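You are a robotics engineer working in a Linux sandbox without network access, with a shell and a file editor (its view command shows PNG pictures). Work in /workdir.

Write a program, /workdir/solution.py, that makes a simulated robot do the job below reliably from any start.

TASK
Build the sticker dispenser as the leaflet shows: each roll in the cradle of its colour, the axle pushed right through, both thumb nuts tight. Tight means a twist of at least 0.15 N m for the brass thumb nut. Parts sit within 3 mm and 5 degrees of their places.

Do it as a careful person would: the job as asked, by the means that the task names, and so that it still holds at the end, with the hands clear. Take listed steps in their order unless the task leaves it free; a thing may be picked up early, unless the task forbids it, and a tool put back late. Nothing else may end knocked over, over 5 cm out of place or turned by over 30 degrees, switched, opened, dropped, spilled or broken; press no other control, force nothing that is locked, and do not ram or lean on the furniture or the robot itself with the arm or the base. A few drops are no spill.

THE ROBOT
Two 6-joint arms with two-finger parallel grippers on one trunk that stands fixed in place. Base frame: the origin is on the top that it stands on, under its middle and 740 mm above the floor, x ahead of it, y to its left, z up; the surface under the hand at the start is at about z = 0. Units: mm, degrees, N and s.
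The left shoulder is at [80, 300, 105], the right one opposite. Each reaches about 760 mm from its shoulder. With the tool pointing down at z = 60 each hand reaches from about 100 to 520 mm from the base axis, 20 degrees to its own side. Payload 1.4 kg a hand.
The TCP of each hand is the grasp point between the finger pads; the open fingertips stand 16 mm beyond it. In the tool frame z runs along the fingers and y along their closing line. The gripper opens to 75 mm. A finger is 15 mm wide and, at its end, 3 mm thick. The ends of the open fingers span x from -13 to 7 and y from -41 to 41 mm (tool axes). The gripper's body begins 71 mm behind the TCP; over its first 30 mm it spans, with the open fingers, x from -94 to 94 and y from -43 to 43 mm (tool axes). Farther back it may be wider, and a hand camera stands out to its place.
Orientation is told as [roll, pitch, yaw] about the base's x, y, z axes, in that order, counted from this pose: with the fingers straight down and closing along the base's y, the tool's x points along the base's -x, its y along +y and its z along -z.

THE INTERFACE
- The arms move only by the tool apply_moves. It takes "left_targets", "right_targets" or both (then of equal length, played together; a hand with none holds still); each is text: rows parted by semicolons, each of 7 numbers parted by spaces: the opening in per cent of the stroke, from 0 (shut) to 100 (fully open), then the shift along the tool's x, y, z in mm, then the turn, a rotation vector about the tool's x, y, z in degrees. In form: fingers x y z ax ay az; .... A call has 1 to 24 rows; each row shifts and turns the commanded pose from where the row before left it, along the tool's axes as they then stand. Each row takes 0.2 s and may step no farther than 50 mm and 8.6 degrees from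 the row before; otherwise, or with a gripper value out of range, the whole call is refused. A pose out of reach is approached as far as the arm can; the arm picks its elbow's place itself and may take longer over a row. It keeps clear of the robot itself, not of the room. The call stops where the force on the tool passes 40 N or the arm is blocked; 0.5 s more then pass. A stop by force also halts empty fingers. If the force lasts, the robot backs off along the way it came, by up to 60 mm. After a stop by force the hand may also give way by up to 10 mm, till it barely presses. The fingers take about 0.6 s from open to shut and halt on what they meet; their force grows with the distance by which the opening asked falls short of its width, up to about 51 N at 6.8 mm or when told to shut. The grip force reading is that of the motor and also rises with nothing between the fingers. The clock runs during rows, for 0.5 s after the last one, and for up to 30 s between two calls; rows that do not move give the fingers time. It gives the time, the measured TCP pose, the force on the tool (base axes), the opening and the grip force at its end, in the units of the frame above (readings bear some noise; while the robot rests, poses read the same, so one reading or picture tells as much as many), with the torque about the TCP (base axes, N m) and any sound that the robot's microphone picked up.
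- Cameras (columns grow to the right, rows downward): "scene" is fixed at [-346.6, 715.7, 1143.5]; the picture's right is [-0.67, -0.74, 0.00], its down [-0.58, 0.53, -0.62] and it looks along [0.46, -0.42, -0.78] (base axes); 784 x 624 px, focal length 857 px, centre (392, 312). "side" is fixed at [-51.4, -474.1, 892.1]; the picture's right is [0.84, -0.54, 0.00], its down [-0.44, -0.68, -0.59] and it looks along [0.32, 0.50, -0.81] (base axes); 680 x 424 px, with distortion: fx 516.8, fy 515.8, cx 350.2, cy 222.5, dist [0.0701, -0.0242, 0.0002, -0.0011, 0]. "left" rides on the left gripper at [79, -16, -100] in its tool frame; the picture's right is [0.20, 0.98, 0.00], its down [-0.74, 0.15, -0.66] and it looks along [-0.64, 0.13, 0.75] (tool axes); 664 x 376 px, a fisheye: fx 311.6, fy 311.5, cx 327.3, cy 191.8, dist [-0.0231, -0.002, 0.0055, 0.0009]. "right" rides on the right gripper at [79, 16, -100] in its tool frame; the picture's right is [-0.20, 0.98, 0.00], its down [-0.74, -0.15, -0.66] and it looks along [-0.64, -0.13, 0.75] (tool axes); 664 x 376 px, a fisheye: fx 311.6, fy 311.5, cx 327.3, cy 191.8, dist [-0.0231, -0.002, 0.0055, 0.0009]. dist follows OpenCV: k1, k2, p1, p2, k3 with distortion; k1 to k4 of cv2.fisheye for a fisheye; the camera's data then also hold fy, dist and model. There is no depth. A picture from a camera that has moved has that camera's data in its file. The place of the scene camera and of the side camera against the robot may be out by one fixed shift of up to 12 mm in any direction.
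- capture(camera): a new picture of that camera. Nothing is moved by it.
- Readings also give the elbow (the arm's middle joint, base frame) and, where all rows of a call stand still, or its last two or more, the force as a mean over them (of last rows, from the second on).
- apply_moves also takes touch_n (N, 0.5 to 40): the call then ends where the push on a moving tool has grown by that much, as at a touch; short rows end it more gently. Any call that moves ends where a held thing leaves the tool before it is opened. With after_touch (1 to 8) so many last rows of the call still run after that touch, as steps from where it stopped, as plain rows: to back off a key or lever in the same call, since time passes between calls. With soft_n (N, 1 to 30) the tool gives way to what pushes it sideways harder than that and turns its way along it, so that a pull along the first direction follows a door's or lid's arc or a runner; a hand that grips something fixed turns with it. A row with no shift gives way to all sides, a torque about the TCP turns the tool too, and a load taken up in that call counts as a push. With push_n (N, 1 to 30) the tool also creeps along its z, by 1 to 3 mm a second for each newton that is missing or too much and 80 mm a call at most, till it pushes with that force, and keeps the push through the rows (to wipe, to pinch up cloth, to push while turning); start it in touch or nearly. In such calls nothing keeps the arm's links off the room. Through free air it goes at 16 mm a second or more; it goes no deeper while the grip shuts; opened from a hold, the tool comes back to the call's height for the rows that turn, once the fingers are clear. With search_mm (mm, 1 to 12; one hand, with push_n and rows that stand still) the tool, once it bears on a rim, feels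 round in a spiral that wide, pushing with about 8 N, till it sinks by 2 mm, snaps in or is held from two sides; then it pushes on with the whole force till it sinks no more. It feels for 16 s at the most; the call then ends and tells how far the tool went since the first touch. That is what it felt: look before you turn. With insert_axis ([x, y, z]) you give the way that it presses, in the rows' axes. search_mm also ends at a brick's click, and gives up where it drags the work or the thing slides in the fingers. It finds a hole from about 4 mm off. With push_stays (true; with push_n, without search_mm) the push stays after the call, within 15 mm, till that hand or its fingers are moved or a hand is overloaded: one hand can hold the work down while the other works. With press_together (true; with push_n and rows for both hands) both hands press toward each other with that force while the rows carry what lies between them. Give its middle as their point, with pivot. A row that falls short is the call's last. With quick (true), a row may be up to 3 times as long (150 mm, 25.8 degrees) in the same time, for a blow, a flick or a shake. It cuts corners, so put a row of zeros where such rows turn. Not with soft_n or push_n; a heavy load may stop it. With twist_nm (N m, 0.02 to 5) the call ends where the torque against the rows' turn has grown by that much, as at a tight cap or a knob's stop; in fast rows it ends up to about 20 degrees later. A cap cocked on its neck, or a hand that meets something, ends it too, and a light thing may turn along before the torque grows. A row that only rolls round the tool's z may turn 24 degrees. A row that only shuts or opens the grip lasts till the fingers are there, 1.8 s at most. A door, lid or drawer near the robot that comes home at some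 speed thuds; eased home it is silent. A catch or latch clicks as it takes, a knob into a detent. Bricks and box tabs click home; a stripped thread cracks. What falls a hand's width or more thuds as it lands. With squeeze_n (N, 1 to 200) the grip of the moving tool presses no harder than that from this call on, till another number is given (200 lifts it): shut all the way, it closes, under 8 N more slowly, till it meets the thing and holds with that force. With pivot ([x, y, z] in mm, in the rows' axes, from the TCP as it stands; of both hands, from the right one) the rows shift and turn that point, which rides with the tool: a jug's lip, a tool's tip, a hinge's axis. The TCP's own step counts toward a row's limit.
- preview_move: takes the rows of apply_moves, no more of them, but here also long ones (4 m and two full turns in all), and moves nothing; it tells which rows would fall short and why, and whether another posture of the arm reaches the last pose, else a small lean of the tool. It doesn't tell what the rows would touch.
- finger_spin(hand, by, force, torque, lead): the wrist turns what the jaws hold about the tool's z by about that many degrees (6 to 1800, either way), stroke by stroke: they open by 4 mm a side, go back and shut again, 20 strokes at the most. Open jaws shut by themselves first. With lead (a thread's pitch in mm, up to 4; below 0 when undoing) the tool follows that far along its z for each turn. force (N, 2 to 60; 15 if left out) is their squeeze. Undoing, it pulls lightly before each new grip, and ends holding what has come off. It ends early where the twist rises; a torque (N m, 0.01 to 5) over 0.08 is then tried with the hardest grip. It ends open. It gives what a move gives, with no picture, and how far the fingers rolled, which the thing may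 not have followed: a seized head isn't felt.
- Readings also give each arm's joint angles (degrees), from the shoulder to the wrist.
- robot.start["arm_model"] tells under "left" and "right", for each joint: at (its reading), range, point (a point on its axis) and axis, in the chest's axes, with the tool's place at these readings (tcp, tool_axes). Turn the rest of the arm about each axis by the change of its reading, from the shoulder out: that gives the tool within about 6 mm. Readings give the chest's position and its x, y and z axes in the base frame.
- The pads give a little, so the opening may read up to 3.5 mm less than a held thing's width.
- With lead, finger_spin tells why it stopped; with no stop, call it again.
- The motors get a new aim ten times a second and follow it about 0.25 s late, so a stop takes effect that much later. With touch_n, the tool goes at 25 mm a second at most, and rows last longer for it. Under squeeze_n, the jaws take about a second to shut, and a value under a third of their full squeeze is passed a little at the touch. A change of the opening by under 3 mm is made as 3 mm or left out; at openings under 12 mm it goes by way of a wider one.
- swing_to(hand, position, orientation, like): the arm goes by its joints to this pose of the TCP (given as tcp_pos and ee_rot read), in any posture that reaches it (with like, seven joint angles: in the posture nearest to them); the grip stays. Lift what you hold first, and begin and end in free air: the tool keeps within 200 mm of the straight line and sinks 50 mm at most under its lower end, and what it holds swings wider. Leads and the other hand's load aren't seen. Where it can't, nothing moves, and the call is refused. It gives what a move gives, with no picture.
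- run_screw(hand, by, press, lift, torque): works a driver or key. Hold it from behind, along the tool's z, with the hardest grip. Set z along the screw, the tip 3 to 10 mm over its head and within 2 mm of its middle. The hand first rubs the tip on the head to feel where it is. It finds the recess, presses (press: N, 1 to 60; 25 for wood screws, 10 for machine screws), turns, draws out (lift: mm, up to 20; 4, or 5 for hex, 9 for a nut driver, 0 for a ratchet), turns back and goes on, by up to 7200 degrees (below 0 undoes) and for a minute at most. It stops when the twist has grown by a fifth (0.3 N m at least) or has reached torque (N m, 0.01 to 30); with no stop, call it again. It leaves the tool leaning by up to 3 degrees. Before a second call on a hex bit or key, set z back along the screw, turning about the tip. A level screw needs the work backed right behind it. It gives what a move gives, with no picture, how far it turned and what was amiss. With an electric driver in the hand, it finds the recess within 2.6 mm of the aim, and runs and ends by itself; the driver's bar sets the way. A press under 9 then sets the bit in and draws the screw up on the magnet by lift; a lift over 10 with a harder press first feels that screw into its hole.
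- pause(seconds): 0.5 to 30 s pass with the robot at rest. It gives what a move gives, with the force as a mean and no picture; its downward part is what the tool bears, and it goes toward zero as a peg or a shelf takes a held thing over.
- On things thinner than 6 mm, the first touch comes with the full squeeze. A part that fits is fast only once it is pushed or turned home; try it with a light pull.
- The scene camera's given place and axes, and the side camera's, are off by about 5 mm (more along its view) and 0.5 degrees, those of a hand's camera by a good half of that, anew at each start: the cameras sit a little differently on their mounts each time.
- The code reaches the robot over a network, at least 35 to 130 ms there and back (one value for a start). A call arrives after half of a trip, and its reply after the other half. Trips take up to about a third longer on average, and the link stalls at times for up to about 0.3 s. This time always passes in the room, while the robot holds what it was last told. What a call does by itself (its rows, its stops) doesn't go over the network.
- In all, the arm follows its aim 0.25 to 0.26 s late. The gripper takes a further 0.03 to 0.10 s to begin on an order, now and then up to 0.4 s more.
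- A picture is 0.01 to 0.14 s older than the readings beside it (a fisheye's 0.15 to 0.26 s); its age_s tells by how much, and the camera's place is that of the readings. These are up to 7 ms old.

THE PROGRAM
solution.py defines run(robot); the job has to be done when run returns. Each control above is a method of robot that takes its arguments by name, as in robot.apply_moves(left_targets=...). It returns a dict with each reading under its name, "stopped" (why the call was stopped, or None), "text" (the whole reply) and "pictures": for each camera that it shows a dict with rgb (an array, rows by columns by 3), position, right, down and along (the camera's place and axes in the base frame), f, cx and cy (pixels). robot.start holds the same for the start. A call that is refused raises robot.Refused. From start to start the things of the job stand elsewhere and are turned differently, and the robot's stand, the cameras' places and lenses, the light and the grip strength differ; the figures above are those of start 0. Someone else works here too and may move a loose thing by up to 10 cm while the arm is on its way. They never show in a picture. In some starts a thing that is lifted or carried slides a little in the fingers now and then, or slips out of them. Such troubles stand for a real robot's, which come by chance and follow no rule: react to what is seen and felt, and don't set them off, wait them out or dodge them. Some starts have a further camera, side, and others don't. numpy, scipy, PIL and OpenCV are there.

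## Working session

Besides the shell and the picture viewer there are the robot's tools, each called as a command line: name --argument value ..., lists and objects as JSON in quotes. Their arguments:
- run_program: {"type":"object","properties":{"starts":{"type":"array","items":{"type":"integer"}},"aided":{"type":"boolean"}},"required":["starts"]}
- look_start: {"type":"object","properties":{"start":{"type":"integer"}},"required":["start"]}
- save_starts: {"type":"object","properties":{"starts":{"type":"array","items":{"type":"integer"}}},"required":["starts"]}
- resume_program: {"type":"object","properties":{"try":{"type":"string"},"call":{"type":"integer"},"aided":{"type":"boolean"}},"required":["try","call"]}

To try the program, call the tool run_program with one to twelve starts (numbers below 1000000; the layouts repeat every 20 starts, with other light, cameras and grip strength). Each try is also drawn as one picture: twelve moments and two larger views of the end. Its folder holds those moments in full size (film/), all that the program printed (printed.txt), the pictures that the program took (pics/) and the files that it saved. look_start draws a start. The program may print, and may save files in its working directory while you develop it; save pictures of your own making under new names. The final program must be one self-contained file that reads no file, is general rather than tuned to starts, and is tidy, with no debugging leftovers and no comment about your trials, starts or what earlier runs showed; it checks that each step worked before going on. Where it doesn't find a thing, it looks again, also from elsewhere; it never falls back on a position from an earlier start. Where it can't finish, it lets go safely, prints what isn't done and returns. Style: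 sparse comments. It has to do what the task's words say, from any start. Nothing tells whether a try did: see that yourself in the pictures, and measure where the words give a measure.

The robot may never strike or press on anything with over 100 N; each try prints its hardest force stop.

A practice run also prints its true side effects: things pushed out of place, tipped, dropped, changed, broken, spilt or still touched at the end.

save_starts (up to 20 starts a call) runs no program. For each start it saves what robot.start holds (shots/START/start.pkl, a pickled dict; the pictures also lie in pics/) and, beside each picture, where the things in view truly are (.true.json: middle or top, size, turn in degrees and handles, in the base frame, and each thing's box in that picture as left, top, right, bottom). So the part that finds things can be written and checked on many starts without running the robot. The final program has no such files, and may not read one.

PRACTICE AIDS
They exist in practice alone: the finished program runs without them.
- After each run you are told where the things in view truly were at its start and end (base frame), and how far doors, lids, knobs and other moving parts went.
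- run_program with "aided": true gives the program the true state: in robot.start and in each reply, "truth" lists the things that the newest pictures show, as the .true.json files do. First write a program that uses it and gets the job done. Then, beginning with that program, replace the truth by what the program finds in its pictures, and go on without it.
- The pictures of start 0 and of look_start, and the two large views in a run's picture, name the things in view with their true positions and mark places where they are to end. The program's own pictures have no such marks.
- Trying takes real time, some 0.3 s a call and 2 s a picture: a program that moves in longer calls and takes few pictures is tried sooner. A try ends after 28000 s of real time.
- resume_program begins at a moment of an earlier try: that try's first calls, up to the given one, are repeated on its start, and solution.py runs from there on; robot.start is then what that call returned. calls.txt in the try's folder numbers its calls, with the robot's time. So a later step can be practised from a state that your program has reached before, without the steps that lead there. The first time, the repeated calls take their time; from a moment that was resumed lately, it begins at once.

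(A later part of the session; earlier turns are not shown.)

```bash
cd /workdir; grep -E "PLAN|Trying|study|detect|refit|held|STRAIN|Stopped|Not done" runs/027_start65/printed.txt | cut -c1-170; grep -c WIND runs/027_start65/printed.txt
```

```text
  study peel bar True [-72.21 298.21  34.05]
PLAN peel bar left cost 4.5 via [-80.  295.   33.8] w 4.6 z [-0.01 -0.34 -0.94] [-0.54  0.34 -0.77] 0.1s
  refit peel bar ok 0.92 n156 [-72.7 298.6  34. ] off 298.8 mm 87.8 deg
  held peel bar 0.98/54 v1 sure at [-16.6 294.9  15.1  -0.2 -55.   -0. ] hold [-1.5 -0.1 13.4] chg [ 0.1 -0.1  0.3]
  held peel bar 0.91/50 v1 sure at [-18.6 294.7   3.5  -0.2 -54.7  -0.2] hold [-1.5 -0.1 13.3] chg [ 0.  -0.1  0.2]
  held peel bar 0.61/33 v1 sure at [-19.3 296.   -7.    0.4 -54.7  -0.9] hold [-1.5 -0.1 13.2] chg [ 0.  -0.1  0.1]
  refit peel bar ok 0.41 n75 [-81.4 296.   33.5] off 296.7 mm 54.8 deg
  study peel bar True [-77.38 297.64  26.4 ]
PLAN peel bar left cost 1.0 final w 20 z [-0.01 -0.   -1.  ] [ 0.  0. -1.] 0.1s
  refit peel bar ok 0.96 n180 [-77.7 299.2  26.3] off 299.9 mm 0.6 deg
  held peel bar 0.86/98 v1 sure at [-0.8 -0.3 31.  -0.2  0.3 -0.1] hold [-0.5 -0.   2.5] chg [-0.  -0.4 -0.1]
  held peel bar 0.83/332 v2 sure at [-1.   0.9 30.4 -0.7  0.1 -0.1] hold [ 0.6 -0.   2.8] chg [ 1.1  0.3 -0.5]
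  held peel bar 0.83/326 v2 sure at [-0.   0.4 18.7 -0.2 -0.1 -0.1] hold [ 1.4 -0.1  2.3] chg [ 0.7 -0.5 -0. ]
  held peel bar 0.73/254 v2 sure at [-0.4  0.9  0.3 -0.2 -0.3 -0.1] hold [ 1.5 -0.1  2.1] chg [ 0.1 -0.1  0.1]
  refit peel bar ok 0.83 n155 [-62.5   1.5  41. ] off 1.6 mm 0.1 deg
PLAN thumb nut 1 left cost 0.4 final w 22 z [-0.01  0.02 -1.  ] [ 0.  0. -1.] 0.1s
  refit thumb nut 1 ok 0.83 n77 [-100.2 -259.9   18. ] off 377.1 mm 1.1 deg
  held thumb nut 1 0.55/27 v1 sure at [-1.1 -0.8 25.7  0.4 -0.3  0. ] hold [-0.   0.1 12.5] chg [-0.  -0.8  0.3]
  held thumb nut 1 0.63/31 v1 sure at [ 0.4  0.4 12.3  0.2 -0.2  0. ] hold [ 0.3  0.1 12.2] chg [ 0.3 -0.4  0.2]
  held thumb nut 1 0.65/32 v1 sure at [-1.2  0.9  6.9  0.4  0.1  0. ] hold [ 0.5  0.1 11.8] chg [ 0.2 -0.3  0.1]
  refit thumb nut 1 FAILED 0.26 n28
  study thumb nut 1 True [-67.3  117.55  54.76]
  refit thumb nut 1 ok 0.81 n77 [-67.5 118.   54.8] off 8.7 mm 49.0 deg
  refit thumb nut 1 FAILED 0.05 n8
Trying again: the thumb nut 1 is not on its stud.
  study thumb nut 1 True [-55.81 109.99  54.11]
PLAN thumb nut 1 left cost 1.5 via [  40.  -180.    23.2] w 22 z [ 0.4  -0.18 -0.9 ] [-0.17 -0.38 -0.91] 0.4s
  refit thumb nut 1 ok 0.50 n46 [-56.1 110.1  54.5] off 8.7 mm 76.5 deg
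  held thumb nut 1 0.86/42 v1 sure at [ 100.9 -293.3   -4.4    7.   -45.5    0.1] hold [-0.7 -0.1 14.9] chg [ -0.3   1.3 -12.4]
  held thumb nut 1 0.81/40 v1 sure at [ 100.1 -293.7  -16.3    0.4  -35.6   -0. ] hold [-0.9 -0.1 15.3] chg [-0.2  0.3 -0.5]
  held thumb nut 1 0.93/46 v1 sure at [ 100.2 -293.3  -26.1    0.   -35.4   -0. ] hold [-0.9 -0.1 15.3] chg [-0.   0.  -0.3]
  held thumb nut 1 0.89/44 v1 sure at [ 103.  -293.8  -26.    -0.2  -35.1    0. ] hold [-0.9 -0.1 15.3] chg [ 0.  -0.  -0.1]
  refit thumb nut 1 FAILED 0.28 n30
  study thumb nut 1 True [  47.64 -179.72   17.6 ]
PLAN thumb nut 1 left cost 0.4 final w 22 z [-0.01 -0.02 -1.  ] [ 0.  0. -1.] 0.1s
  refit thumb nut 1 ok 0.72 n67 [  47.6 -180.1   17.8] off 315.5 mm 0.6 deg
  held thumb nut 1 0.57/29 v1 sure at [-1.2 -0.7 25.4 -0.5 -0.1 -0. ] hold [-0.2  0.  10.3] chg [-0.  -0.3 -0.6]
  held thumb nut 1 0.76/40 v1 sure at [-0.3  2.1 12.2 -0.8 -0.3  0. ] hold [ 1.9  0.  10.3] chg [ 2.1  0.  -0.8]
  held thumb nut 1 0.78/41 v1 sure at [ 0.5  0.7 12.5 -0.3 -0.1  0. ] hold [ 1.9  0.  10.2] chg [-0.  -0.1 -0.4]
  held thumb nut 1 0.76/40 v1 sure at [-0.3 -0.3 13.2 -0.2  0.  -0. ] hold [ 1.9 -0.  10.2] chg [ 0.  0. -0.]
  held thumb nut 1 0.71/37 v1 sure at [ 0.3 -0.4  1.3  0.1  0.1  0. ] hold [ 1.9  0.  10.1] chg [ 0.  -0.1 -0. ]
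  held thumb nut 1 0.71/37 v1 sure at [ 0.1 -0.1  2.4  0.  -0.   0. ] hold [ 2.   0.  10.1] chg [ 0.1 -0.1  0. ]
  held thumb nut 1 0.77/40 v1 sure at [ 0.4 -0.5 12.6 -0.1 -0.   0. ] hold [ 1.9  0.  10.2] chg [-0.1  0.1 -0.1]
  held thumb nut 1 0.61/23 v1 sure at [-0.4  0.1 -0.3  0.2  0.4 -0. ] hold [ 1.9  0.  10.1] chg [ 0.  -0.1  0.1]
  held thumb nut 1 0.63/33 v1 sure at [-0.1 -0.3  0.9  0.   0.2  0. ] hold [ 2.   0.  10.1] chg [ 0. -0. -0.]
  held thumb nut 1 0.66/35 v2 sure at [ 1.1 -1.1 12.4 -0.2 -0.   0. ] hold [ 1.9  0.  10.2] chg [-0.1  0.1 -0.1]
  held thumb nut 1 0.74/38 v2 sure at [-0.5 -0.2 12.  -0.   0.2 -0. ] hold [ 1.9  0.  10.2] chg [-0.  -0.  -0.1]
  held thumb nut 1 0.70/35 v2 sure at [-0.8 -0.2  1.9  0.   0.2 -0. ] hold [ 1.9  0.  10.2] chg [-0.  0.  0.]
  held thumb nut 1 0.72/36 v2 sure at [-0.5  0.3  1.4  0.1  0.2 -0. ] hold [ 1.9  0.  10.2] chg [-0. -0. -0.]
  held thumb nut 1 0.75/39 v2 sure at [-0.3  0.1 11.5  0.   0.1 -0. ] hold [ 1.9 -0.  10.2] chg [0.  0.  0.1]
  held thumb nut 1 0.70/35 v2 sure at [-0.5  0.2  1.2 -0.  -0.  -0. ] hold [ 1.9  0.  10.2] chg [-0. -0. -0.]
  held thumb nut 1 0.74/39 v2 sure at [ 0.5 -0.2  2.2  0.1  0.2  0. ] hold [ 1.9  0.  10.2] chg [ 0.  -0.   0.1]
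  held thumb nut 1 0.79/41 v2 sure at [-0.5  0.1 13.  -0.1  0.   0. ] hold [ 1.9  0.  10.1] chg [ 0.  -0.1 -0.1]
  held thumb nut 1 0.76/40 v2 sure at [-0.  -0.6  2.2  0.2  0.3 -0. ] hold [ 2.   0.  10.1] chg [ 0.  -0.   0.1]
  held thumb nut 1 0.78/41 v2 sure at [ 0.2 -0.4  2.5  0.2  0.3 -0. ] hold [ 2.   0.  10.1] chg [ 0.  -0.   0.1]
Trying again: the thumb nut 1 does not sit down.
  held thumb nut 1 0.62/32 v1 sure at [ 1.9 -0.7 33.  -0.1 -0.1 -0. ] hold [ 2.3 -0.  10.9] chg [ 0.3  0.8 -0.1]
  held thumb nut 1 0.77/40 v1 sure at [-51.5 -32.8  -8.8   0.5   0.6  -0. ] hold [ 2.  -0.  11.4] chg [-0.3  0.5 -0.1]
  held thumb nut 1 0.70/37 v1 sure at [-51.3 -34.  -20.7   0.5   0.5  -0. ] hold [ 1.9 -0.  11.5] chg [-0.1  0.2 -0. ]
  held thumb nut 1 0.71/37 v1 sure at [-51.6 -33.1 -30.9   0.6   0.4  -0. ] hold [ 1.9 -0.  11.5] chg [ 0. -0.  0.]
  held thumb nut 1 0.70/36 v1 sure at [-51.  -33.1 -30.7   0.5  -0.2  -0. ] hold [ 1.9 -0.  11.5] chg [ 0.  -0.   0.1]
  refit thumb nut 1 ok 0.67 n64 [-113.    80.8   18.7] off 68.2 mm 0.4 deg
PLAN thumb nut 1 left cost 0.5 final w 22 z [ 0.    0.01 -1.  ] [ 0.  0. -1.] 0.1s
  refit thumb nut 1 ok 0.74 n69 [-113.3   80.6   18.6] off 68.5 mm 0.5 deg
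  held thumb nut 1 0.66/34 v1 sure at [ 0.1 -0.1 22.8  0.1  0.1 -0. ] hold [-1.2  0.  10.1] chg [ 0.  0. -0.]
  held thumb nut 1 0.60/31 v1 sure at [-0.8 -0.2 11.7  0.   0.3  0. ] hold [-1.2  0.  10.1] chg [-0.   0.  -0.1]
  held thumb nut 1 0.65/33 v1 sure at [ 0.2 -0.2 12.5 -0.1 -0.   0. ] hold [-1.3  0.  10.2] chg [-0.   0.  -0.1]
  held thumb nut 1 0.73/37 v1 sure at [-0.5 -0.   2.5  0.   0.2  0. ] hold [-1.2  0.  10.1] chg [ 0. -0. -0.]
  held thumb nut 1 0.77/39 v1 sure at [-0.  -0.3  2.6 -0.1  0.  -0. ] hold [-1.2  0.  10.1] chg [ 0. -0. -0.]
  held thumb nut 1 0.65/33 v1 sure at [-0.3  0.2 12.2 -0.  -0.3  0. ] hold [-1.2  0.  10.1] chg [-0.  0.  0.]
  held thumb nut 1 0.65/33 v1 sure at [-0.4  0.1  0.9  0.2  0.3  0. ] hold [-1.2  0.  10.1] chg [-0.  -0.  -0.1]
  held thumb nut 1 0.75/38 v1 sure at [ 0.3 -0.8  2.6  0.  -0.1 -0. ] hold [-1.2  0.  10.1] chg [ 0.  -0.  -0.1]
  held thumb nut 1 0.77/63 v2 sure at [ 1.3 -0.9 14.1  0.1 -0.4 -0. ] hold [-0.9  0.   9.7] chg [ 0.3 -0.4  0.3]
  held thumb nut 1 0.74/60 v2 sure at [-0.4  0.3 12.4  0.3  0.1  0. ] hold [-0.8 -0.   9.6] chg [ 0.1 -0.2  0.1]
  held thumb nut 1 0.75/56 v2 sure at [-0.3 -0.5  1.3  0.   0.1  0. ] hold [-1.  -0.   9.8] chg [-0.2  0.3 -0.1]
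  held thumb nut 1 0.70/53 v2 sure at [-0.4 -0.3  1.4  0.1  0.1  0. ] hold [-0.9  0.   9.7] chg [ 0.1 -0.1  0.1]
  held thumb nut 1 0.68/59 v2 sure at [ 0.1 -0.2 12.6  0.  -0.  -0. ] hold [-0.8  0.   9.6] chg [ 0.1 -0.1  0. ]
  held thumb nut 1 0.71/53 v2 sure at [-0.4 -0.   1.1  0.1  0.1 -0. ] hold [-0.8 -0.   9.6] chg [-0.  0.  0.]
  held thumb nut 1 0.75/58 v2 sure at [ 0.1 -0.3  2.1  0.1 -0.   0. ] hold [-0.8  0.   9.7] chg [-0.   0.1  0.1]
  held thumb nut 1 0.68/59 v2 sure at [-0.  -0.4 12.4  0.1  0.2 -0. ] hold [-0.8 -0.   9.6] chg [ 0.1 -0.1  0. ]
  held thumb nut 1 0.79/61 v2 sure at [-0.  -0.5  2.6 -0.1 -0.4 -0. ] hold [-0.8  0.   9.5] chg [ 0. -0. -0.]
  held thumb nut 1 0.78/59 v2 sure at [-0.2 -0.7  2.2  0.4  0.1  0. ] hold [-0.9  0.   9.6] chg [-0.1  0.1 -0.1]
Trying again: the thumb nut 1 does not sit down.
  held thumb nut 1 0.69/35 v1 sure at [ 0.9 -1.  34.1  0.1 -0.2 -0. ] hold [-1.  -0.   9.9] chg [-0.2  0.3 -0.2]
  held thumb nut 1 0.69/35 v1 sure at [-52.4 -32.6  -9.5   0.1   0.5   0. ] hold [-1.2 -0.  10.1] chg [-0.2  0.2 -0.1]
  held thumb nut 1 0.59/30 v1 sure at [-50.5 -33.4 -21.2   0.2   0.6   0. ] hold [-1.2 -0.  10.1] chg [0.  0.  0.1]
  held thumb nut 1 0.53/27 v1 sure at [-50.7 -33.7 -31.1   0.2   0.8   0. ] hold [-1.2 -0.1 10.1] chg [-0. -0. -0.]
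  refit thumb nut 1 ok 0.74 n69 [-113.2   80.4   18.4] off 68.6 mm 0.6 deg
PLAN thumb nut 1 left cost 1.5 final w 22 z [-0.01  0.   -1.  ] [ 0.  0. -1.] 0.3s
  refit thumb nut 1 ok 0.74 n70 [-113.1   80.2   18.5] off 68.6 mm 0.5 deg
  held thumb nut 1 0.61/31 v1 sure at [ 1.  -0.3 22.6  0.7  0.3 -0. ] hold [-1.1  0.   9.9] chg [ 0.  -0.1  0.4]
  held thumb nut 1 0.69/33 v1 sure at [-0.5  0.7 10.1 -0.   0.2 -0. ] hold [-0.3  0.  10.6] chg [ 0.8  0.6 -0.4]
  held thumb nut 1 0.69/33 v1 sure at [-0.4  0.2 10.9 -0.1  0.4 -0. ] hold [-0.2  0.  10.4] chg [ 0.1 -0.1 -0.2]
  held thumb nut 1 0.67/24 v1 sure at [ 0.5 -0.   0.4 -0.2  0.2 -0. ] hold [-0.2  0.  10.4] chg [ 0.  -0.1 -0.1]
  held thumb nut 1 0.71/34 v1 sure at [ 0.1 -0.4  1.5  0.2  0.1 -0. ] hold [-0.1  0.  10.3] chg [ 0.  -0.1  0.1]
  held thumb nut 1 0.69/33 v1 sure at [ 0.4  0.2 12.8  0.1  0.1  0. ] hold [-0.1  0.  10.3] chg [ 0.  0. -0.]
  held thumb nut 1 0.73/35 v1 sure at [ 0.3  0.2  2.3 -0.   0.2  0. ] hold [-0.1  0.  10.3] chg [ 0. -0. -0.]
  held thumb nut 1 0.74/35 v1 sure at [ 0.7  0.2  1.6 -0.   0.1 -0. ] hold [-0.1  0.  10.3] chg [ 0. -0. -0.]
  held thumb nut 1 0.70/38 v2 sure at [ 3.   0.1 12.6 -0.1 -0.2 -0. ] hold [ 0.3 -0.   9.8] chg [ 0.4 -0.5  0.1]
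  held thumb nut 1 0.71/37 v2 sure at [-0.4  0.6 11.4  0.1  0.2  0. ] hold [ 0.4 -0.   9.7] chg [ 0.1 -0.1  0.1]
  held thumb nut 1 0.72/39 v2 sure at [ 0.3  0.3 12.2  0.   0.3 -0. ] hold [ 0.4 -0.1  9.7] chg [0.  0.  0.1]
  held thumb nut 1 0.75/38 v2 sure at [-0.6  0.1  1.2 -0.2 -0.   0. ] hold [ 0.1 -0.  10. ] chg [-0.2  0.3 -0.2]
  held thumb nut 1 0.76/39 v2 sure at [-0.2  0.1  1.4  0.   0.  -0. ] hold [-0.  -0.  10.2] chg [-0.2  0.2 -0.1]
  held thumb nut 1 0.69/37 v2 sure at [ 0.  -0.3 12.6  0.1 -0.1 -0. ] hold [ 0.2 -0.  10. ] chg [ 0.2 -0.2  0.1]
  held thumb nut 1 0.74/38 v2 sure at [-0.2 -0.2  1.9  0.2  0.3 -0. ] hold [ 0.1 -0.  10. ] chg [-0. -0.  0.]
  held thumb nut 1 0.76/39 v2 sure at [-0.2  0.2  2.   0.1 -0.   0. ] hold [ 0.1 -0.  10. ] chg [ 0.  0. -0.]
  held thumb nut 1 0.71/38 v2 sure at [ 0.1  0.2 12.3  0.1 -0.  -0. ] hold [ 0.4 -0.   9.8] chg [ 0.2 -0.2  0.1]
  held thumb nut 1 0.75/39 v2 sure at [-0.4  0.3  1.9  0.   0.2 -0. ] hold [ 0.1 -0.  10.1] chg [-0.2  0.2 -0.1]
  held thumb nut 1 0.81/42 v2 sure at [ 0.6 -0.2  2.2 -0.  -0.  -0. ] hold [ 0.2 -0.   9.9] chg [ 0.1 -0.1  0. ]
Trying again: the thumb nut 1 does not sit down.
  held thumb nut 1 0.64/31 v1 sure at [ 1.2 -0.8 33.6 -0.1 -0.  -0. ] hold [ 0.2  0.  10. ] chg [-0.   0.1 -0. ]
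  held thumb nut 1 0.75/36 v1 sure at [-53.8 -31.9  -9.7   0.5   1.   -0. ] hold [-0.  -0.  10.3] chg [-0.2  0.3 -0.2]
  held thumb nut 1 0.68/32 v1 sure at [-52.4 -33.1 -21.    0.5   0.8  -0. ] hold [-0.2 -0.  10.5] chg [-0.1  0.2 -0. ]
  held thumb nut 1 0.72/34 v1 sure at [-50.3 -33.1 -21.    0.2   0.3   0. ] hold [-0.2  0.  10.6] chg [-0.1  0.2 -0. ]
  held thumb nut 1 0.67/32 v1 sure at [-50.8 -32.9 -31.7   0.4   0.5   0. ] hold [-0.2  0.  10.5] chg [ 0.  -0.1 -0.1]
  refit thumb nut 1 ok 0.71 n67 [-112.7   81.8   17.8] off 67.9 mm 0.4 deg
PLAN thumb nut 1 left cost 1.8 final w 22 z [-0.01  0.   -1.  ] [ 0.  0. -1.] 0.2s
  refit thumb nut 1 ok 0.74 n70 [-112.6   82.    17.8] off 67.7 mm 0.3 deg
  held thumb nut 1 0.66/32 v1 sure at [-1.5  0.4 23.   0.3  0.1 -0. ] hold [ 0.8 -0.  10. ] chg [-0.2 -0.4 -0. ]
  held thumb nut 1 0.66/32 v1 sure at [-1.   0.6 12.2  0.   0.1  0. ] hold [ 0.9 -0.  10. ] chg [ 0.  -0.   0.1]
  held thumb nut 1 0.66/32 v1 sure at [-0.3  0.5 11.4 -0.   0.1  0. ] hold [ 0.9 -0.   9.9] chg [ 0. -0. -0.]
  held thumb nut 1 0.65/31 v1 sure at [-0.3  0.4  2.8 -0.4 -0.7  0. ] hold [ 1.3  0.  10.2] chg [ 0.4  0.2 -0.5]
  held thumb nut 1 0.55/27 v1 sure at [-0.5 -0.4  1.5  0.  -0.3 -0. ] hold [ 1.3  0.  10.1] chg [ 0.  -0.1 -0.3]
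  held thumb nut 1 0.62/30 v1 sure at [-0.  -0.8 12.8 -0.1 -0.3 -0. ] hold [ 1.4 -0.  10. ] chg [ 0.  -0.1 -0.1]
  held thumb nut 1 0.67/32 v1 sure at [ 1.1  0.4 12.6 -0.  -0.   0. ] hold [ 1.4 -0.  10. ] chg [ 0. -0. -0.]
  held thumb nut 1 0.64/31 v1 sure at [ 0.3 -1.1 12.7 -0.1 -0.2  0. ] hold [ 1.4 -0.  10. ] chg [-0.   0.  -0.1]
  held thumb nut 1 0.64/31 v1 sure at [ 0.2 -0.  12.9  0.1  0.   0. ] hold [ 1.4 -0.  10. ] chg [ 0. -0.  0.]
  held thumb nut 1 0.63/30 v1 sure at [-0.5  0.3  2.1  0.2  0.1  0. ] hold [ 1.4 -0.   9.9] chg [ 0.  -0.1  0. ]
  held thumb nut 1 0.73/35 v1 sure at [-0.  -0.1  2.2  0.   0.1  0. ] hold [1.5 0.  9.9] chg [ 0.  -0.   0.1]
  held thumb nut 1 0.68/48 v2 sure at [ 1.4 -0.4 12.2  0.   0.1  0. ] hold [ 1.5 -0.   9.9] chg [-0.   0.1 -0. ]
  held thumb nut 1 0.73/53 v2 sure at [-1.   1.3 12.5  0.3  0.2 -0. ] hold [ 1.6 -0.   9.6] chg [ 0.2 -0.3  0. ]
  held thumb nut 1 0.66/48 v2 sure at [ 0.2  0.  12.   0.  -0.   0. ] hold [ 1.6 -0.1  9.7] chg [-0.1  0.1 -0.1]
  held thumb nut 1 0.62/44 v2 sure at [-0.5  0.3  2.1 -0.1 -0.2  0. ] hold [ 1.5 -0.1  9.8] chg [-0.1  0.1 -0.1]
  held thumb nut 1 0.61/44 v2 sure at [-0.3  0.5  1.8 -0.1  0.1  0. ] hold [ 1.4 -0.   9.9] chg [-0.1  0.1 -0.1]
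  held thumb nut 1 0.62/46 v2 sure at [-0.6  0.5 12.8 -0.1  0.1 -0. ] hold [ 1.6 -0.   9.7] chg [ 0.2 -0.2  0.1]
  held thumb nut 1 0.66/50 v2 sure at [-0.1  0.5 12.9  0.1  0.   0. ] hold [ 1.7 -0.1  9.5] chg [ 0.1 -0.2  0.1]
  held thumb nut 1 0.73/53 v2 sure at [0.4 0.4 3.2 0.2 0.3 0. ] hold [ 1.7 -0.1  9.6] chg [-0.  0.  0.]
  held thumb nut 1 0.62/45 v2 sure at [ 0.3  0.3  1.6 -0.2  0.  -0. ] hold [ 1.6 -0.1  9.6] chg [-0.1  0.1 -0.1]
  held thumb nut 1 0.60/44 v2 sure at [ 0.   0.3 12.4 -0.2  0.  -0. ] hold [ 1.7 -0.1  9.6] chg [ 0.1 -0.1 -0. ]
  held thumb nut 1 0.60/44 v2 sure at [-0.5  0.3  1.7 -0.   0.   0. ] hold [ 1.7 -0.1  9.6] chg [-0.   0.  -0.1]
  held thumb nut 1 0.75/55 v2 sure at [-0.2  0.3  2.9  0.2  0.1 -0. ] hold [ 1.7 -0.1  9.5] chg [ 0.1 -0.1  0.1]
Trying again: the thumb nut 1 does not sit down.
  held thumb nut 1 0.71/37 v1 sure at [ 1.7 -0.6 33.   0.2  0.1 -0. ] hold [ 1.7 -0.1  9.6] chg [0.  0.1 0.2]
  held thumb nut 1 0.75/37 v1 sure at [ -52.2 -115.    -8.2    0.     0.5   -0. ] hold [ 1.6 -0.   9.8] chg [-0.2  0.2 -0.1]
  held thumb nut 1 0.66/32 v1 sure at [ -52.  -113.8  -20.9    0.3    0.4   -0. ] hold [ 1.5 -0.  10. ] chg [-0.1  0.1 -0. ]
  held thumb nut 1 0.70/34 v1 sure at [ -52.2 -113.   -31.2    0.3    0.2   -0. ] hold [ 1.5 -0.   9.9] chg [ 0.  -0.1  0. ]
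  held thumb nut 1 0.73/35 v1 sure at [ -52.1 -113.2  -31.    -0.     0.4    0. ] hold [ 1.5 -0.   9.9] chg [ 0. -0. -0.]
  held thumb nut 1 0.66/32 v1 sure at [ -50.  -114.4  -23.3   -0.2   -0.1    0. ] hold [ 1.5 -0.  10. ] chg [-0.1  0.1  0. ]
  held thumb nut 1 0.68/33 v1 sure at [ -50.5 -113.1  -31.4    0.1   -0.     0. ] hold [ 1.5 -0.   9.9] chg [ 0.  -0.1 -0. ]
  refit thumb nut 1 ok 0.70 n66 [-112.4    1.1   18.1] off 127.6 mm 0.1 deg
PLAN thumb nut 1 left cost 1.9 final w 22 z [ 0.  0. -1.] [ 0.  0. -1.] 0.2s
  refit thumb nut 1 ok 0.71 n67 [-112.3    0.7   18. ] off 127.9 mm 0.2 deg
    REPLY stopped in row 5 (left hand): the held thing left the tool; the commanded pose is now the measured one ['stopped in row 5 (left hand): the held thing left the t
Trying again: the thumb nut 1 slipped out.
  study thumb nut 1 False 
  detect thumb nut 1 0.78 [197] [-86.2 -22.3  24.2] y [ 0.71 -0.02  0.7 ] z [-0.7   0.04  0.71] 1s
  study thumb nut 1 True [-85.35 -21.54  23.54]
PLAN thumb nut 1 left cost 4.7 final w 22 z [ 0.57  0.23 -0.79] [-0.04 -0.17 -0.98] 0.5s
  refit thumb nut 1 ok 0.65 n62 [-85.5 -21.3  23.6] off 139.7 mm 47.0 deg
  held thumb nut 1 0.83/43 v1 sure at [-0.7  0.2 27.9 -2.1  0.2  0. ] hold [-0.6 -0.  12.2] chg [-0.5 -1.2 -2.2]
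  held thumb nut 1 0.83/42 v1 sure at [ 0.4 -0.3 13.6 -1.3  0.1 -0. ] hold [-0.5 -0.1 11.9] chg [ 0.1 -0.3 -1.1]
  held thumb nut 1 0.88/45 v1 sure at [-0.2 -0.6  5.2  0.1  0.1 -0. ] hold [-0.3 -0.1 11.7] chg [ 0.2 -0.3  0. ]
  refit thumb nut 1 ok 0.74 n70 [-62.  113.7  54.7] off 5.3 mm 0.1 deg
STRAIN left z 48.9 idle 0.10 most 0.34 turned 12
STRAIN left z 49.0 idle 0.10 most 0.45 turned 12
Stopped: experiment over.
Not done: thumb nut 2.
14
```

```bash
cd /workdir; ls; wc -l src/*.py; ls runs | tail -30; cat mk.sh
```

```text
dev
mk.sh
pics
runs
shots
solution.py
src
start0
v
    89 src/a_geom.py
   320 src/b_vision.py
    68 src/c_kin.py
   120 src/d_models.py
    88 src/e_belief.py
   181 src/f_arm.py
   128 src/g_parts.py
   106 src/h_find.py
   355 src/i_scene.py
    91 src/j_plan.py
   237 src/k_hands.py
   356 src/l_job.py
   153 src/z_dev.py
  2292 total
019_start44
019_start45
019_start46
019_start48
019_start52
019_start53
019_start55
019_start56
020_start41
021_start41
022_start57
022_start58
022_start59
022_start60
023_start60
024_start60
025_start60
026_start61
026_start63
026_start64
026_start65
026_start67
026_start69
026_start70
026_start71
026_start73
026_start74
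026_start75
026_start80
027_start65
#!/bin/bash
# mk.sh final | mk.sh [SKIP tuple]
cd /workdir
if [ "$1" = final ]; then cat src/[a-y]_*.py > solution.py; else cat src/[a-z]_*.py > solution.py
  [ -n "$1" ] && sed -i "s/^SKIP = ()/SKIP = $1/" solution.py; fi
python -m pyflakes solution.py 2>/dev/null | head; python -c "import ast;ast.parse(open('solution.py').read())"; wc -l solution.py; date
```

```bash
cd /workdir; cat src/l_job.py
```

```text
# ---------------------------------------------------------------- the job

PLATE_PLAY, NUT_START, NUT_OPENING = 3.3, 5.3, 37
PROBES = ((0, 0, 0), (-0.7, 0, 0), (0.7, 0, 0), (0, 0, 0.7), (0, 0, -0.7))
TIGHT, FIRM = 0.17, 0.26  # N m beyond the wrist's own friction


class Job(Workshop):
    def __init__(self, robot):
        super().__init__(robot)
        self.plates = [Plate(f'plate {k + 1}', RACK[k], pose((0, y, SLOT_FLOOR + 24))) for k, y in enumerate(SLOTS)]
        self.rolls = [Roll(f'{colour} roll', (40, -300, 40), pose((0, y, AXLE_LEVEL)), colour) for colour, y in reversed(CRADLES.items())]
        self.axle = Axle('axle', AXLE_REST, pose((0, 0.7, AXLE_LEVEL - 0.6)))
        self.bar = Bar('peel bar', BAR_REST, pose((STUDS[0, 0], 0, SHOULDER_TOP + 2.8)))
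        self.nuts = [Nut(f'thumb nut {k + 1}', (-110, -300, 18), pose((*stud, SHOULDER_TOP + 11.6))) for k, stud in enumerate(STUDS[::-1])]
        self.parts = [*self.plates, *self.rolls, self.axle, self.bar, *self.nuts]

    def survey(self):
        left, right = self.arms
        stored = [*self.plates, self.axle, self.bar]
        for part in stored:
            self.record(part, pose(part.near))
        self.park(right)
        self.orient(left, True)
        self.inspect(left, box((-80, 100), (176, 410), [62]), 260)
        self.park(left)
        views = [self.orient(right, False)]
        for x, y in ((70, -220), (70, -370), (-90, -300)):
            view = self.glance(box((x - 80, x, x + 80), (y - 80, y, y + 80), [40]), 260)
            views += [view] if view else []
        for part in self.rolls + self.nuts:
            merit, T = detect(part, views, self.obstacles(), part.near)
            if merit > 1.15 * SURE:
                self.record(part, T, views)
        for part in self.rolls + self.nuts:
            if part.T is None and self.find(part, views):
                self.record(part, part.T, views)

    def stations(self, part):
        """Free places where the part can be set down to be gripped anew."""
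        if isinstance(part, Plate):
            places = [plate.goal for plate in self.plates] + [self.board @ pose(place) for place in RACK]
        elif isinstance(part, Roll):
            places = [roll.goal for roll in self.rolls] + [self.board @ pose((x, y, BOARD_TOP + 27.5)) for x, y in CHOCKS]
        elif isinstance(part, Nut):
            places = [pose((x, y, BOARD_TOP + 6)) for x, ys in ((-112, (-160, -80, 0, 80)), (40, (-180, -340)), (-55, (-255, -345))) for y in ys]
            tipped = [pose((0, 0, z), turn(Z * yaw) @ turn(X * tilt)) for tilt, z in ((35, 5.2), (48, 6.2)) for yaw in range(0, 360, 90)]
            places += [T @ tip for T in places[4:] for tip in tipped] if part.T is not None and abs(part.T[2, 2]) < 0.8 else []
        elif part is self.axle:
            places = [self.board @ pose(AXLE_REST + y * Y) for y in (0, -30, 30)]
        else:
            places = [self.board @ pose(BAR_REST)]
            places += [places[0] @ pose(7.2 * Z, turn(Y * tilt)) for tilt in (-55, 55)] if part.T is not None and abs(part.T[2, 2]) < 0.8 else []
        others = [other for other in self.parts if other is not part and other.T is not None]
        taken = Obstacles([(other.shape, other.T) for other in others])
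        return [T for T in places if taken.clearance(act(T, part.skin)) > 2.5]

    def set_down(self, arm, goal):
        part = arm.part
        if isinstance(part, Plate):
            self.seat(arm, goal, (15, 15), (1.6, 0.8, 2.5), (0, 0, -24), along=Y)
        elif isinstance(part, Roll):
            self.seat(arm, goal, (46, 8), (2.0, 1.3, 3.0), along=X, seated=(3, 1.7, 5))
        elif part is self.axle:
            self.seat(arm, goal, (14, 12), (2.0, 4.0, 3.0), [(0, -60, 0), (0, 80, 0)], True, X, (3, 9, 4))
        else:
            self.seat(arm, goal, (12, 8), (2.0, 2.0, 3.0), along=X)
        self.release(arm)
        if abs(goal[2, 2]) < 0.95 and isinstance(part, (Nut, Bar)):
            part.T = None

    # ------------------------------------------------------------ the axle

    def drawn_back(self, home, y):
        """The axle on its line with its tip at y."""
        return shifted(home, Y * (y - act(home, self.axle.tip)[1]))

    def thread_axle(self, arm, home):
        entry = self.drawn_back(home, SLOTS[0] - 9)
        self.travel(arm, arm.aim(up(entry, 15) @ inv(arm.hold)))
        for _ in range(3):
            shaft = act(self.see_held(arm), np.outer(range(-100, 121, 20), Y))
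            watching = self.watch(arm, shaft * (1, 1, 0) + (AXLE_LEVEL + 3) * Z, X, [entry])
            self.see_held(arm, watching)
            self.bring(arm, entry, (1.0, 2.5, 1.0), [self.axle.tip, self.axle.mark], watching)
            self.park(self.other(arm))
            if self.push_axle(arm, home):
                return self.release(arm)
            self.withdraw(arm)
        raise Trouble('the axle does not go through the plates')

    def push_axle(self, arm, home):
        """Pushes the axle through in steps too short to tip it in the fingers; where it stubs, tries a little to each side.

        The axle drags the plates over in their slots, and goes back with them when they are righted, so it is pushed that much farther.
        """
        y, stubs = act(arm.T @ arm.hold, self.axle.tip)[1], []
        for step in itertools.count(1):
            y += 5.5
            tries = sum(abs(y - stub) < 17 for stub in stubs)
            if tries >= len(PROBES):
                return False
            if y > SLOTS[-1] + 16:
                break
            there = self.drawn_back(home, y) @ pose(self.axle.mark, turn(PROBES[tries])) @ pose(-self.axle.mark) @ inv(arm.hold)
            arm.line(there, 4, rest=1)
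            if step % 4 == 0:
                self.look(arm)
            lag = there[1, 3] - arm.T[1, 3]
            if lag > 4.5:
                stubs.append(y - lag)
                y = stubs[-1] - 17
                arm.line(self.drawn_back(home, y) @ inv(arm.hold), 4)
        for _ in range(3):
            if (self.see_held(arm) - home)[1, 3] < PLATE_PLAY - 1:
                arm.line(shifted(home, PLATE_PLAY * Y) @ inv(arm.hold), 3, rest=1)
        return True

    def push_home(self, arm, home):
        """Pushes once more. Each time a little more of the tolerance is used, as righting the plates undoes some of it."""
        if not self.push_axle(arm, home):
            raise Trouble('the axle does not go through the plates')
        self.axle.slack = min(2.5, self.axle.slack + 0.3)
        self.release(arm)

    # ------------------------------------------------------------ the bar and the nuts

    def lay_bar(self, arm, goal):
        self.seat(arm, goal, (18, 18), (0.7, 0.7, 2.5), [(0, -114, 0), (0, 114, 0)], True, X)
        self.release(arm)

    def start_nut(self, arm, goal):
        """Sets the nut on the start of the thread; one that sinks farther has missed it."""
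        self.seat(arm, up(goal, NUT_START), (7, 7), (0.6, 0.6, 2), (0, 0, -6), along=X, seated=(1.6, 1.6, 1.6), sunk=1.5)
        self.release(arm)

    def stroke(self, nut):
        """The arm and the tool poses for the longest clockwise turn of the nut, with the nut at the origin."""
        tools = poses_of((0, 0, 14), [attitude(0, 0, -yaw) for yaw in np.arange(0, 550, 7.5)]) @ pose(1.5 * X)
        obstacles, ways = self.obstacles(without=nut), []
        for arm in self.arms:
            qs, spares = self.belief.readings(arm.side, pose(nut.goal[:3, 3]) @ tools)
            free = np.array([s > 4 and self.clearance(arm, q, obstacles, NUT_OPENING) > 2.5 for q, s in zip(qs, spares)])
            for first, count in itertools.product(range(48), (7, 13, 19, 25)):
                span = slice(first, first + count)
                if free[span].all():
                    ways.append((25 / count + stretch(qs[span]).mean() + facing(tools[first], nut.goal) / 4, arm, tools[span]))
        if not ways:
            raise Trouble(f'no hand can turn the {nut.name}')
        return min(ways, key=lambda way: way[0])[1:]

    def see_nut(self, arm, nut):
        """Measures how high the nut stands on its stud."""
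        view = self.look(arm)
        T = up(nut.goal, nut.T[2, 3] - nut.goal[2, 3])
        fit = align([view], nut.shape, T, (0.4, 0.4, 2, 0.2, 0.2, 0.2), None, (4, 3, 2, 2))
        if rating(nut, [view], fit) > LIKELY:
            self.record(nut, fit.T)
        elif not self.refit(nut, [view]) or not nut.started():
            nut.T = None
            raise Trouble(f'the {nut.name} is not on its stud')

    @staticmethod
    def strain(arm, poses, idle):
        """Turns the gripped nut step by step until it resists firmly or the pads slip; gives the highest twist."""
        most = 0
        for before, T in zip(poses, poses[1:]):
            for share in (0.5, 1) if most > 0.1 else (1,):
                arm.follow([arm.aim(moved(before, share * gap(before, T)))], rest=1)
                twist = arm.reply[arm.side + '_wrist_torque'][2] - idle
                most = max(most, twist)
                if most > FIRM or most > TIGHT and twist < most - 0.1 or arm.miss(T, (4, 4, 6), (0, 0, 0)) > 12:
                    return most
        return most

    def tighten(self, nut):
        """Runs the nut down stroke by stroke, then strains it until two grips in a row have found it tight."""
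        arm, tools = self.stroke(nut)
        self.park(self.other(arm))
        arm.opening, idle, twists, resists = NUT_OPENING, [0.14], [0, 0, 0], False
        self.travel(arm, arm.aim(up(pose(nut.T[:3, 3]) @ tools[0], 35)))
        for _ in range(10 + 400 // len(tools)):
            self.see_nut(arm, nut)
            poses = pose((*nut.goal[:2, 3], nut.T[2, 3])) @ tools
            arm.sync()
            arm.settle(poses[0], (1.3, 1.3, 1.2), tries=1)
            arm.set_opening(0, squeeze_n=200)
            if not 17 < arm.width < 24:
                raise Trouble(f'the fingers did not close on the {nut.name}')
            if resists:
                twists.append(self.strain(arm, poses, np.median(idle)))
                resists = twists[-1] > 0.12
            else:
                resists = arm.drive([arm.aim(T) for T in poses[1:]], twist_nm=0.15)
                twist = arm.reply[arm.side + '_wrist_torque'][2]
                resists, idle = resists or twist > 0.33, idle + [twist] * int(not resists)
            arm.set_opening(NUT_OPENING)
            nut.tight = min(twists[-2:]) > FIRM or min(twists[-3:]) > TIGHT
            if nut.tight:
                break
            reached = np.argmin([norm(gap(T, arm.T)[3:]) for T in poses])
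            arm.sync()
            arm.follow([arm.aim(T) for T in poses[reached::-1]], rest=1)
        arm.line(up(arm.T, 40))
        self.see_nut(arm, nut)
        if not nut.home():
            nut.tight, nut.runs_free = False, max(twists) < TIGHT and (nut.T - nut.goal)[2, 3] < 3
            raise Trouble(f'the {nut.name} is not tight on the bar')

    # ------------------------------------------------------------ the order of things

    def advance(self, part):
        """Takes the part one move nearer to its place."""
        put, ending, lift = self.set_down, {}, 25
        if part.pinches and (part.in_row(part.T) or self.axle.in_row(self.axle.last)):
            return self.pinch(part)
        elif isinstance(part, Roll):
            ending = {'passing': lambda tools: [up(tools, 30), up(tools, 58)]}
        elif isinstance(part, Nut) and part.started() and not part.runs_free:
            return self.tighten(part)
        elif isinstance(part, Nut):
            part.runs_free = False
            put, ending = self.start_nut, {'extra': lambda tools: facing(tools, part.goal) + 30 * (1 + tools[..., 2, 2])}
        elif part is self.bar:
            put = self.lay_bar
        elif part is self.axle and part.in_row(part.T):
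            put, lift, ending = self.push_home, 0, {'passing': lambda tools: []}
        elif part is self.axle:
            put, ending = self.thread_axle, {'passing': lambda tools: [shifted(tools, (0, y, z)) for y, z in ((-80, 0), (-160, 0), (-238, 0), (-232, 20))]}
        move = plan(self, part, part.goal, self.stations(part) if lift else [], **ending)
        try:
            self.pick(part, move, lift)
            (put if move.final else self.set_down)(move.arm, move.end if lift else part.nearest_twin(move.end, move.start))
        except Trouble:
            move.arm.shunned += [move.arm.aim(T @ move.grip.T) for T in (move.start, move.end)]
            raise

    def withdraw(self, arm):
        """Takes the held part straight out of whatever it is in."""
        arm.sync()
        now = arm.T @ arm.hold
        if arm.part is self.axle and self.axle.in_row(now):
            arm.line(self.drawn_back(self.axle.nearest_twin(self.axle.goal, now), SLOTS[0] - 16) @ inv(arm.hold), 5, rest=1)
        elif act(now, arm.part.skin)[:, 2].min() < CRUISE:
            arm.line(up(arm.T, CRUISE - act(now, arm.part.skin)[:, 2].min()))

    def put_aside(self, arm):
        self.withdraw(arm)
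        self.see_held(arm)
        options = [self.leaving(arm, T) for T in self.stations(arm.part)]
        options = [(cost + norm(gap(T, arm.T)[:3]) / 300 + 3 * (arm.part.off(T, arm.part.goal)[0] < 1), T) for cost, T in options if T is not None]
        if not options:
            raise Trouble(f'there is no place to put the {arm.part.name} aside')
        self.set_down(arm, min(options, key=lambda option: option[0])[1])

    def recover(self):
        """Frees both hands, an empty one first, and parks them."""
        for arm in sorted(self.arms, key=lambda arm: bool(arm.part and arm.holding())):
            if arm.part and arm.holding():
                with contextlib.suppress(Trouble):
                    self.park(self.other(arm))
                self.put_aside(arm)
            if arm.part:
                arm.part.near, arm.part = (arm.T @ arm.hold)[:3, 3], None
            if arm.T[2, 3] < 110:
                arm.sync()
                arm.set_opening(arm.width + 14 if arm.opening == 0 else arm.opening)
                with contextlib.suppress(Trouble):
                    arm.line(back(arm.T, 45))
        for arm in self.arms:
            with contextlib.suppress(Trouble):
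                self.park(arm)

    def install(self, part):
        failures, failed = 0, False
        for arm in self.arms:
            arm.shunned = []
        for _ in range(14):
            try:
                if failed:
                    self.recover()
                failed = False
                if part.T is None and not self.find(part):
                    break
                if part.home():
                    return
                self.advance(part)
            except Trouble as trouble:
                print(f'Trying again: {trouble}.')
                failures, failed = failures + 1, True
            if failures > 6:
                break
        raise Trouble(f'the {part.name} could not be put in its place')

    def review(self, parts):
        """Looks the row over from above. Plates and rolls that are on the axle cannot have left it."""
        views = [self.glance(box((-36, 0, 36), (y - 60, y, y + 60), [72]), 190, along=Z) for y in (-55, 55)]
        views = [view for view in views if view and view.located]
        for part in parts if views else ():
            locked = part.pinches and self.axle.in_row(self.axle.last)
            if not (self.gauge(part, views) or locked or part.T is None or self.refit(part, views)):
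                part.T = None

    def put_right(self, parts):
        """Corrects one plate or the axle at a time, since they move together, and the rolls last."""
        for _ in range(20):
            self.review(parts)
            wrong = [part for part in parts if not part.home()]
            if not wrong:
                return
            for part in wrong if isinstance(wrong[0], Roll) else wrong[:1]:
                self.install(part)

    def work(self):
        self.survey()
        row = [*self.plates, self.axle, *self.rolls]
        for stage, checked in ((self.plates, self.plates), (self.rolls, self.plates + self.rolls), ([self.axle], row), ([self.bar, *self.nuts], row)):
            for part in stage:
                self.install(part)
            self.put_right(checked)

    def let_go(self, arm):
        """Lowers a part that cannot be put aside until it nearly touches something, and opens the hand."""
        obstacles, drop = self.obstacles(arm), 0
        while drop < 300 and self.clearance(arm, arm.aim(up(arm.T, -drop - 2)), obstacles, arm.grip.loose, True) > 1:
            drop += 2
        arm.line(up(arm.T, -drop), rest=1)
        self.release(arm)

    def leave(self):
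        """Ends with both hands empty and clear of the work."""
        with contextlib.suppress(Trouble):
            self.recover()
        for arm in self.arms:
            with contextlib.suppress(Trouble):
                if arm.part:
                    self.let_go(arm)
                self.park(arm)


def facing(tools, goal):
    """The cost of a hand camera that looks away from the middle of the base."""
    return 1 - tools[..., :2, 0] @ unit(goal[:2, 3])


def run(robot):
    job = Job(robot)
    try:
        job.work()
    except Trouble as trouble:
        print(f'Stopped: {trouble}.')
    job.leave()
    left = [part.name for part in job.parts if not part.home()]
    print('Not done: ' + ', '.join(left) + '.' if left else 'The dispenser is built.')
```

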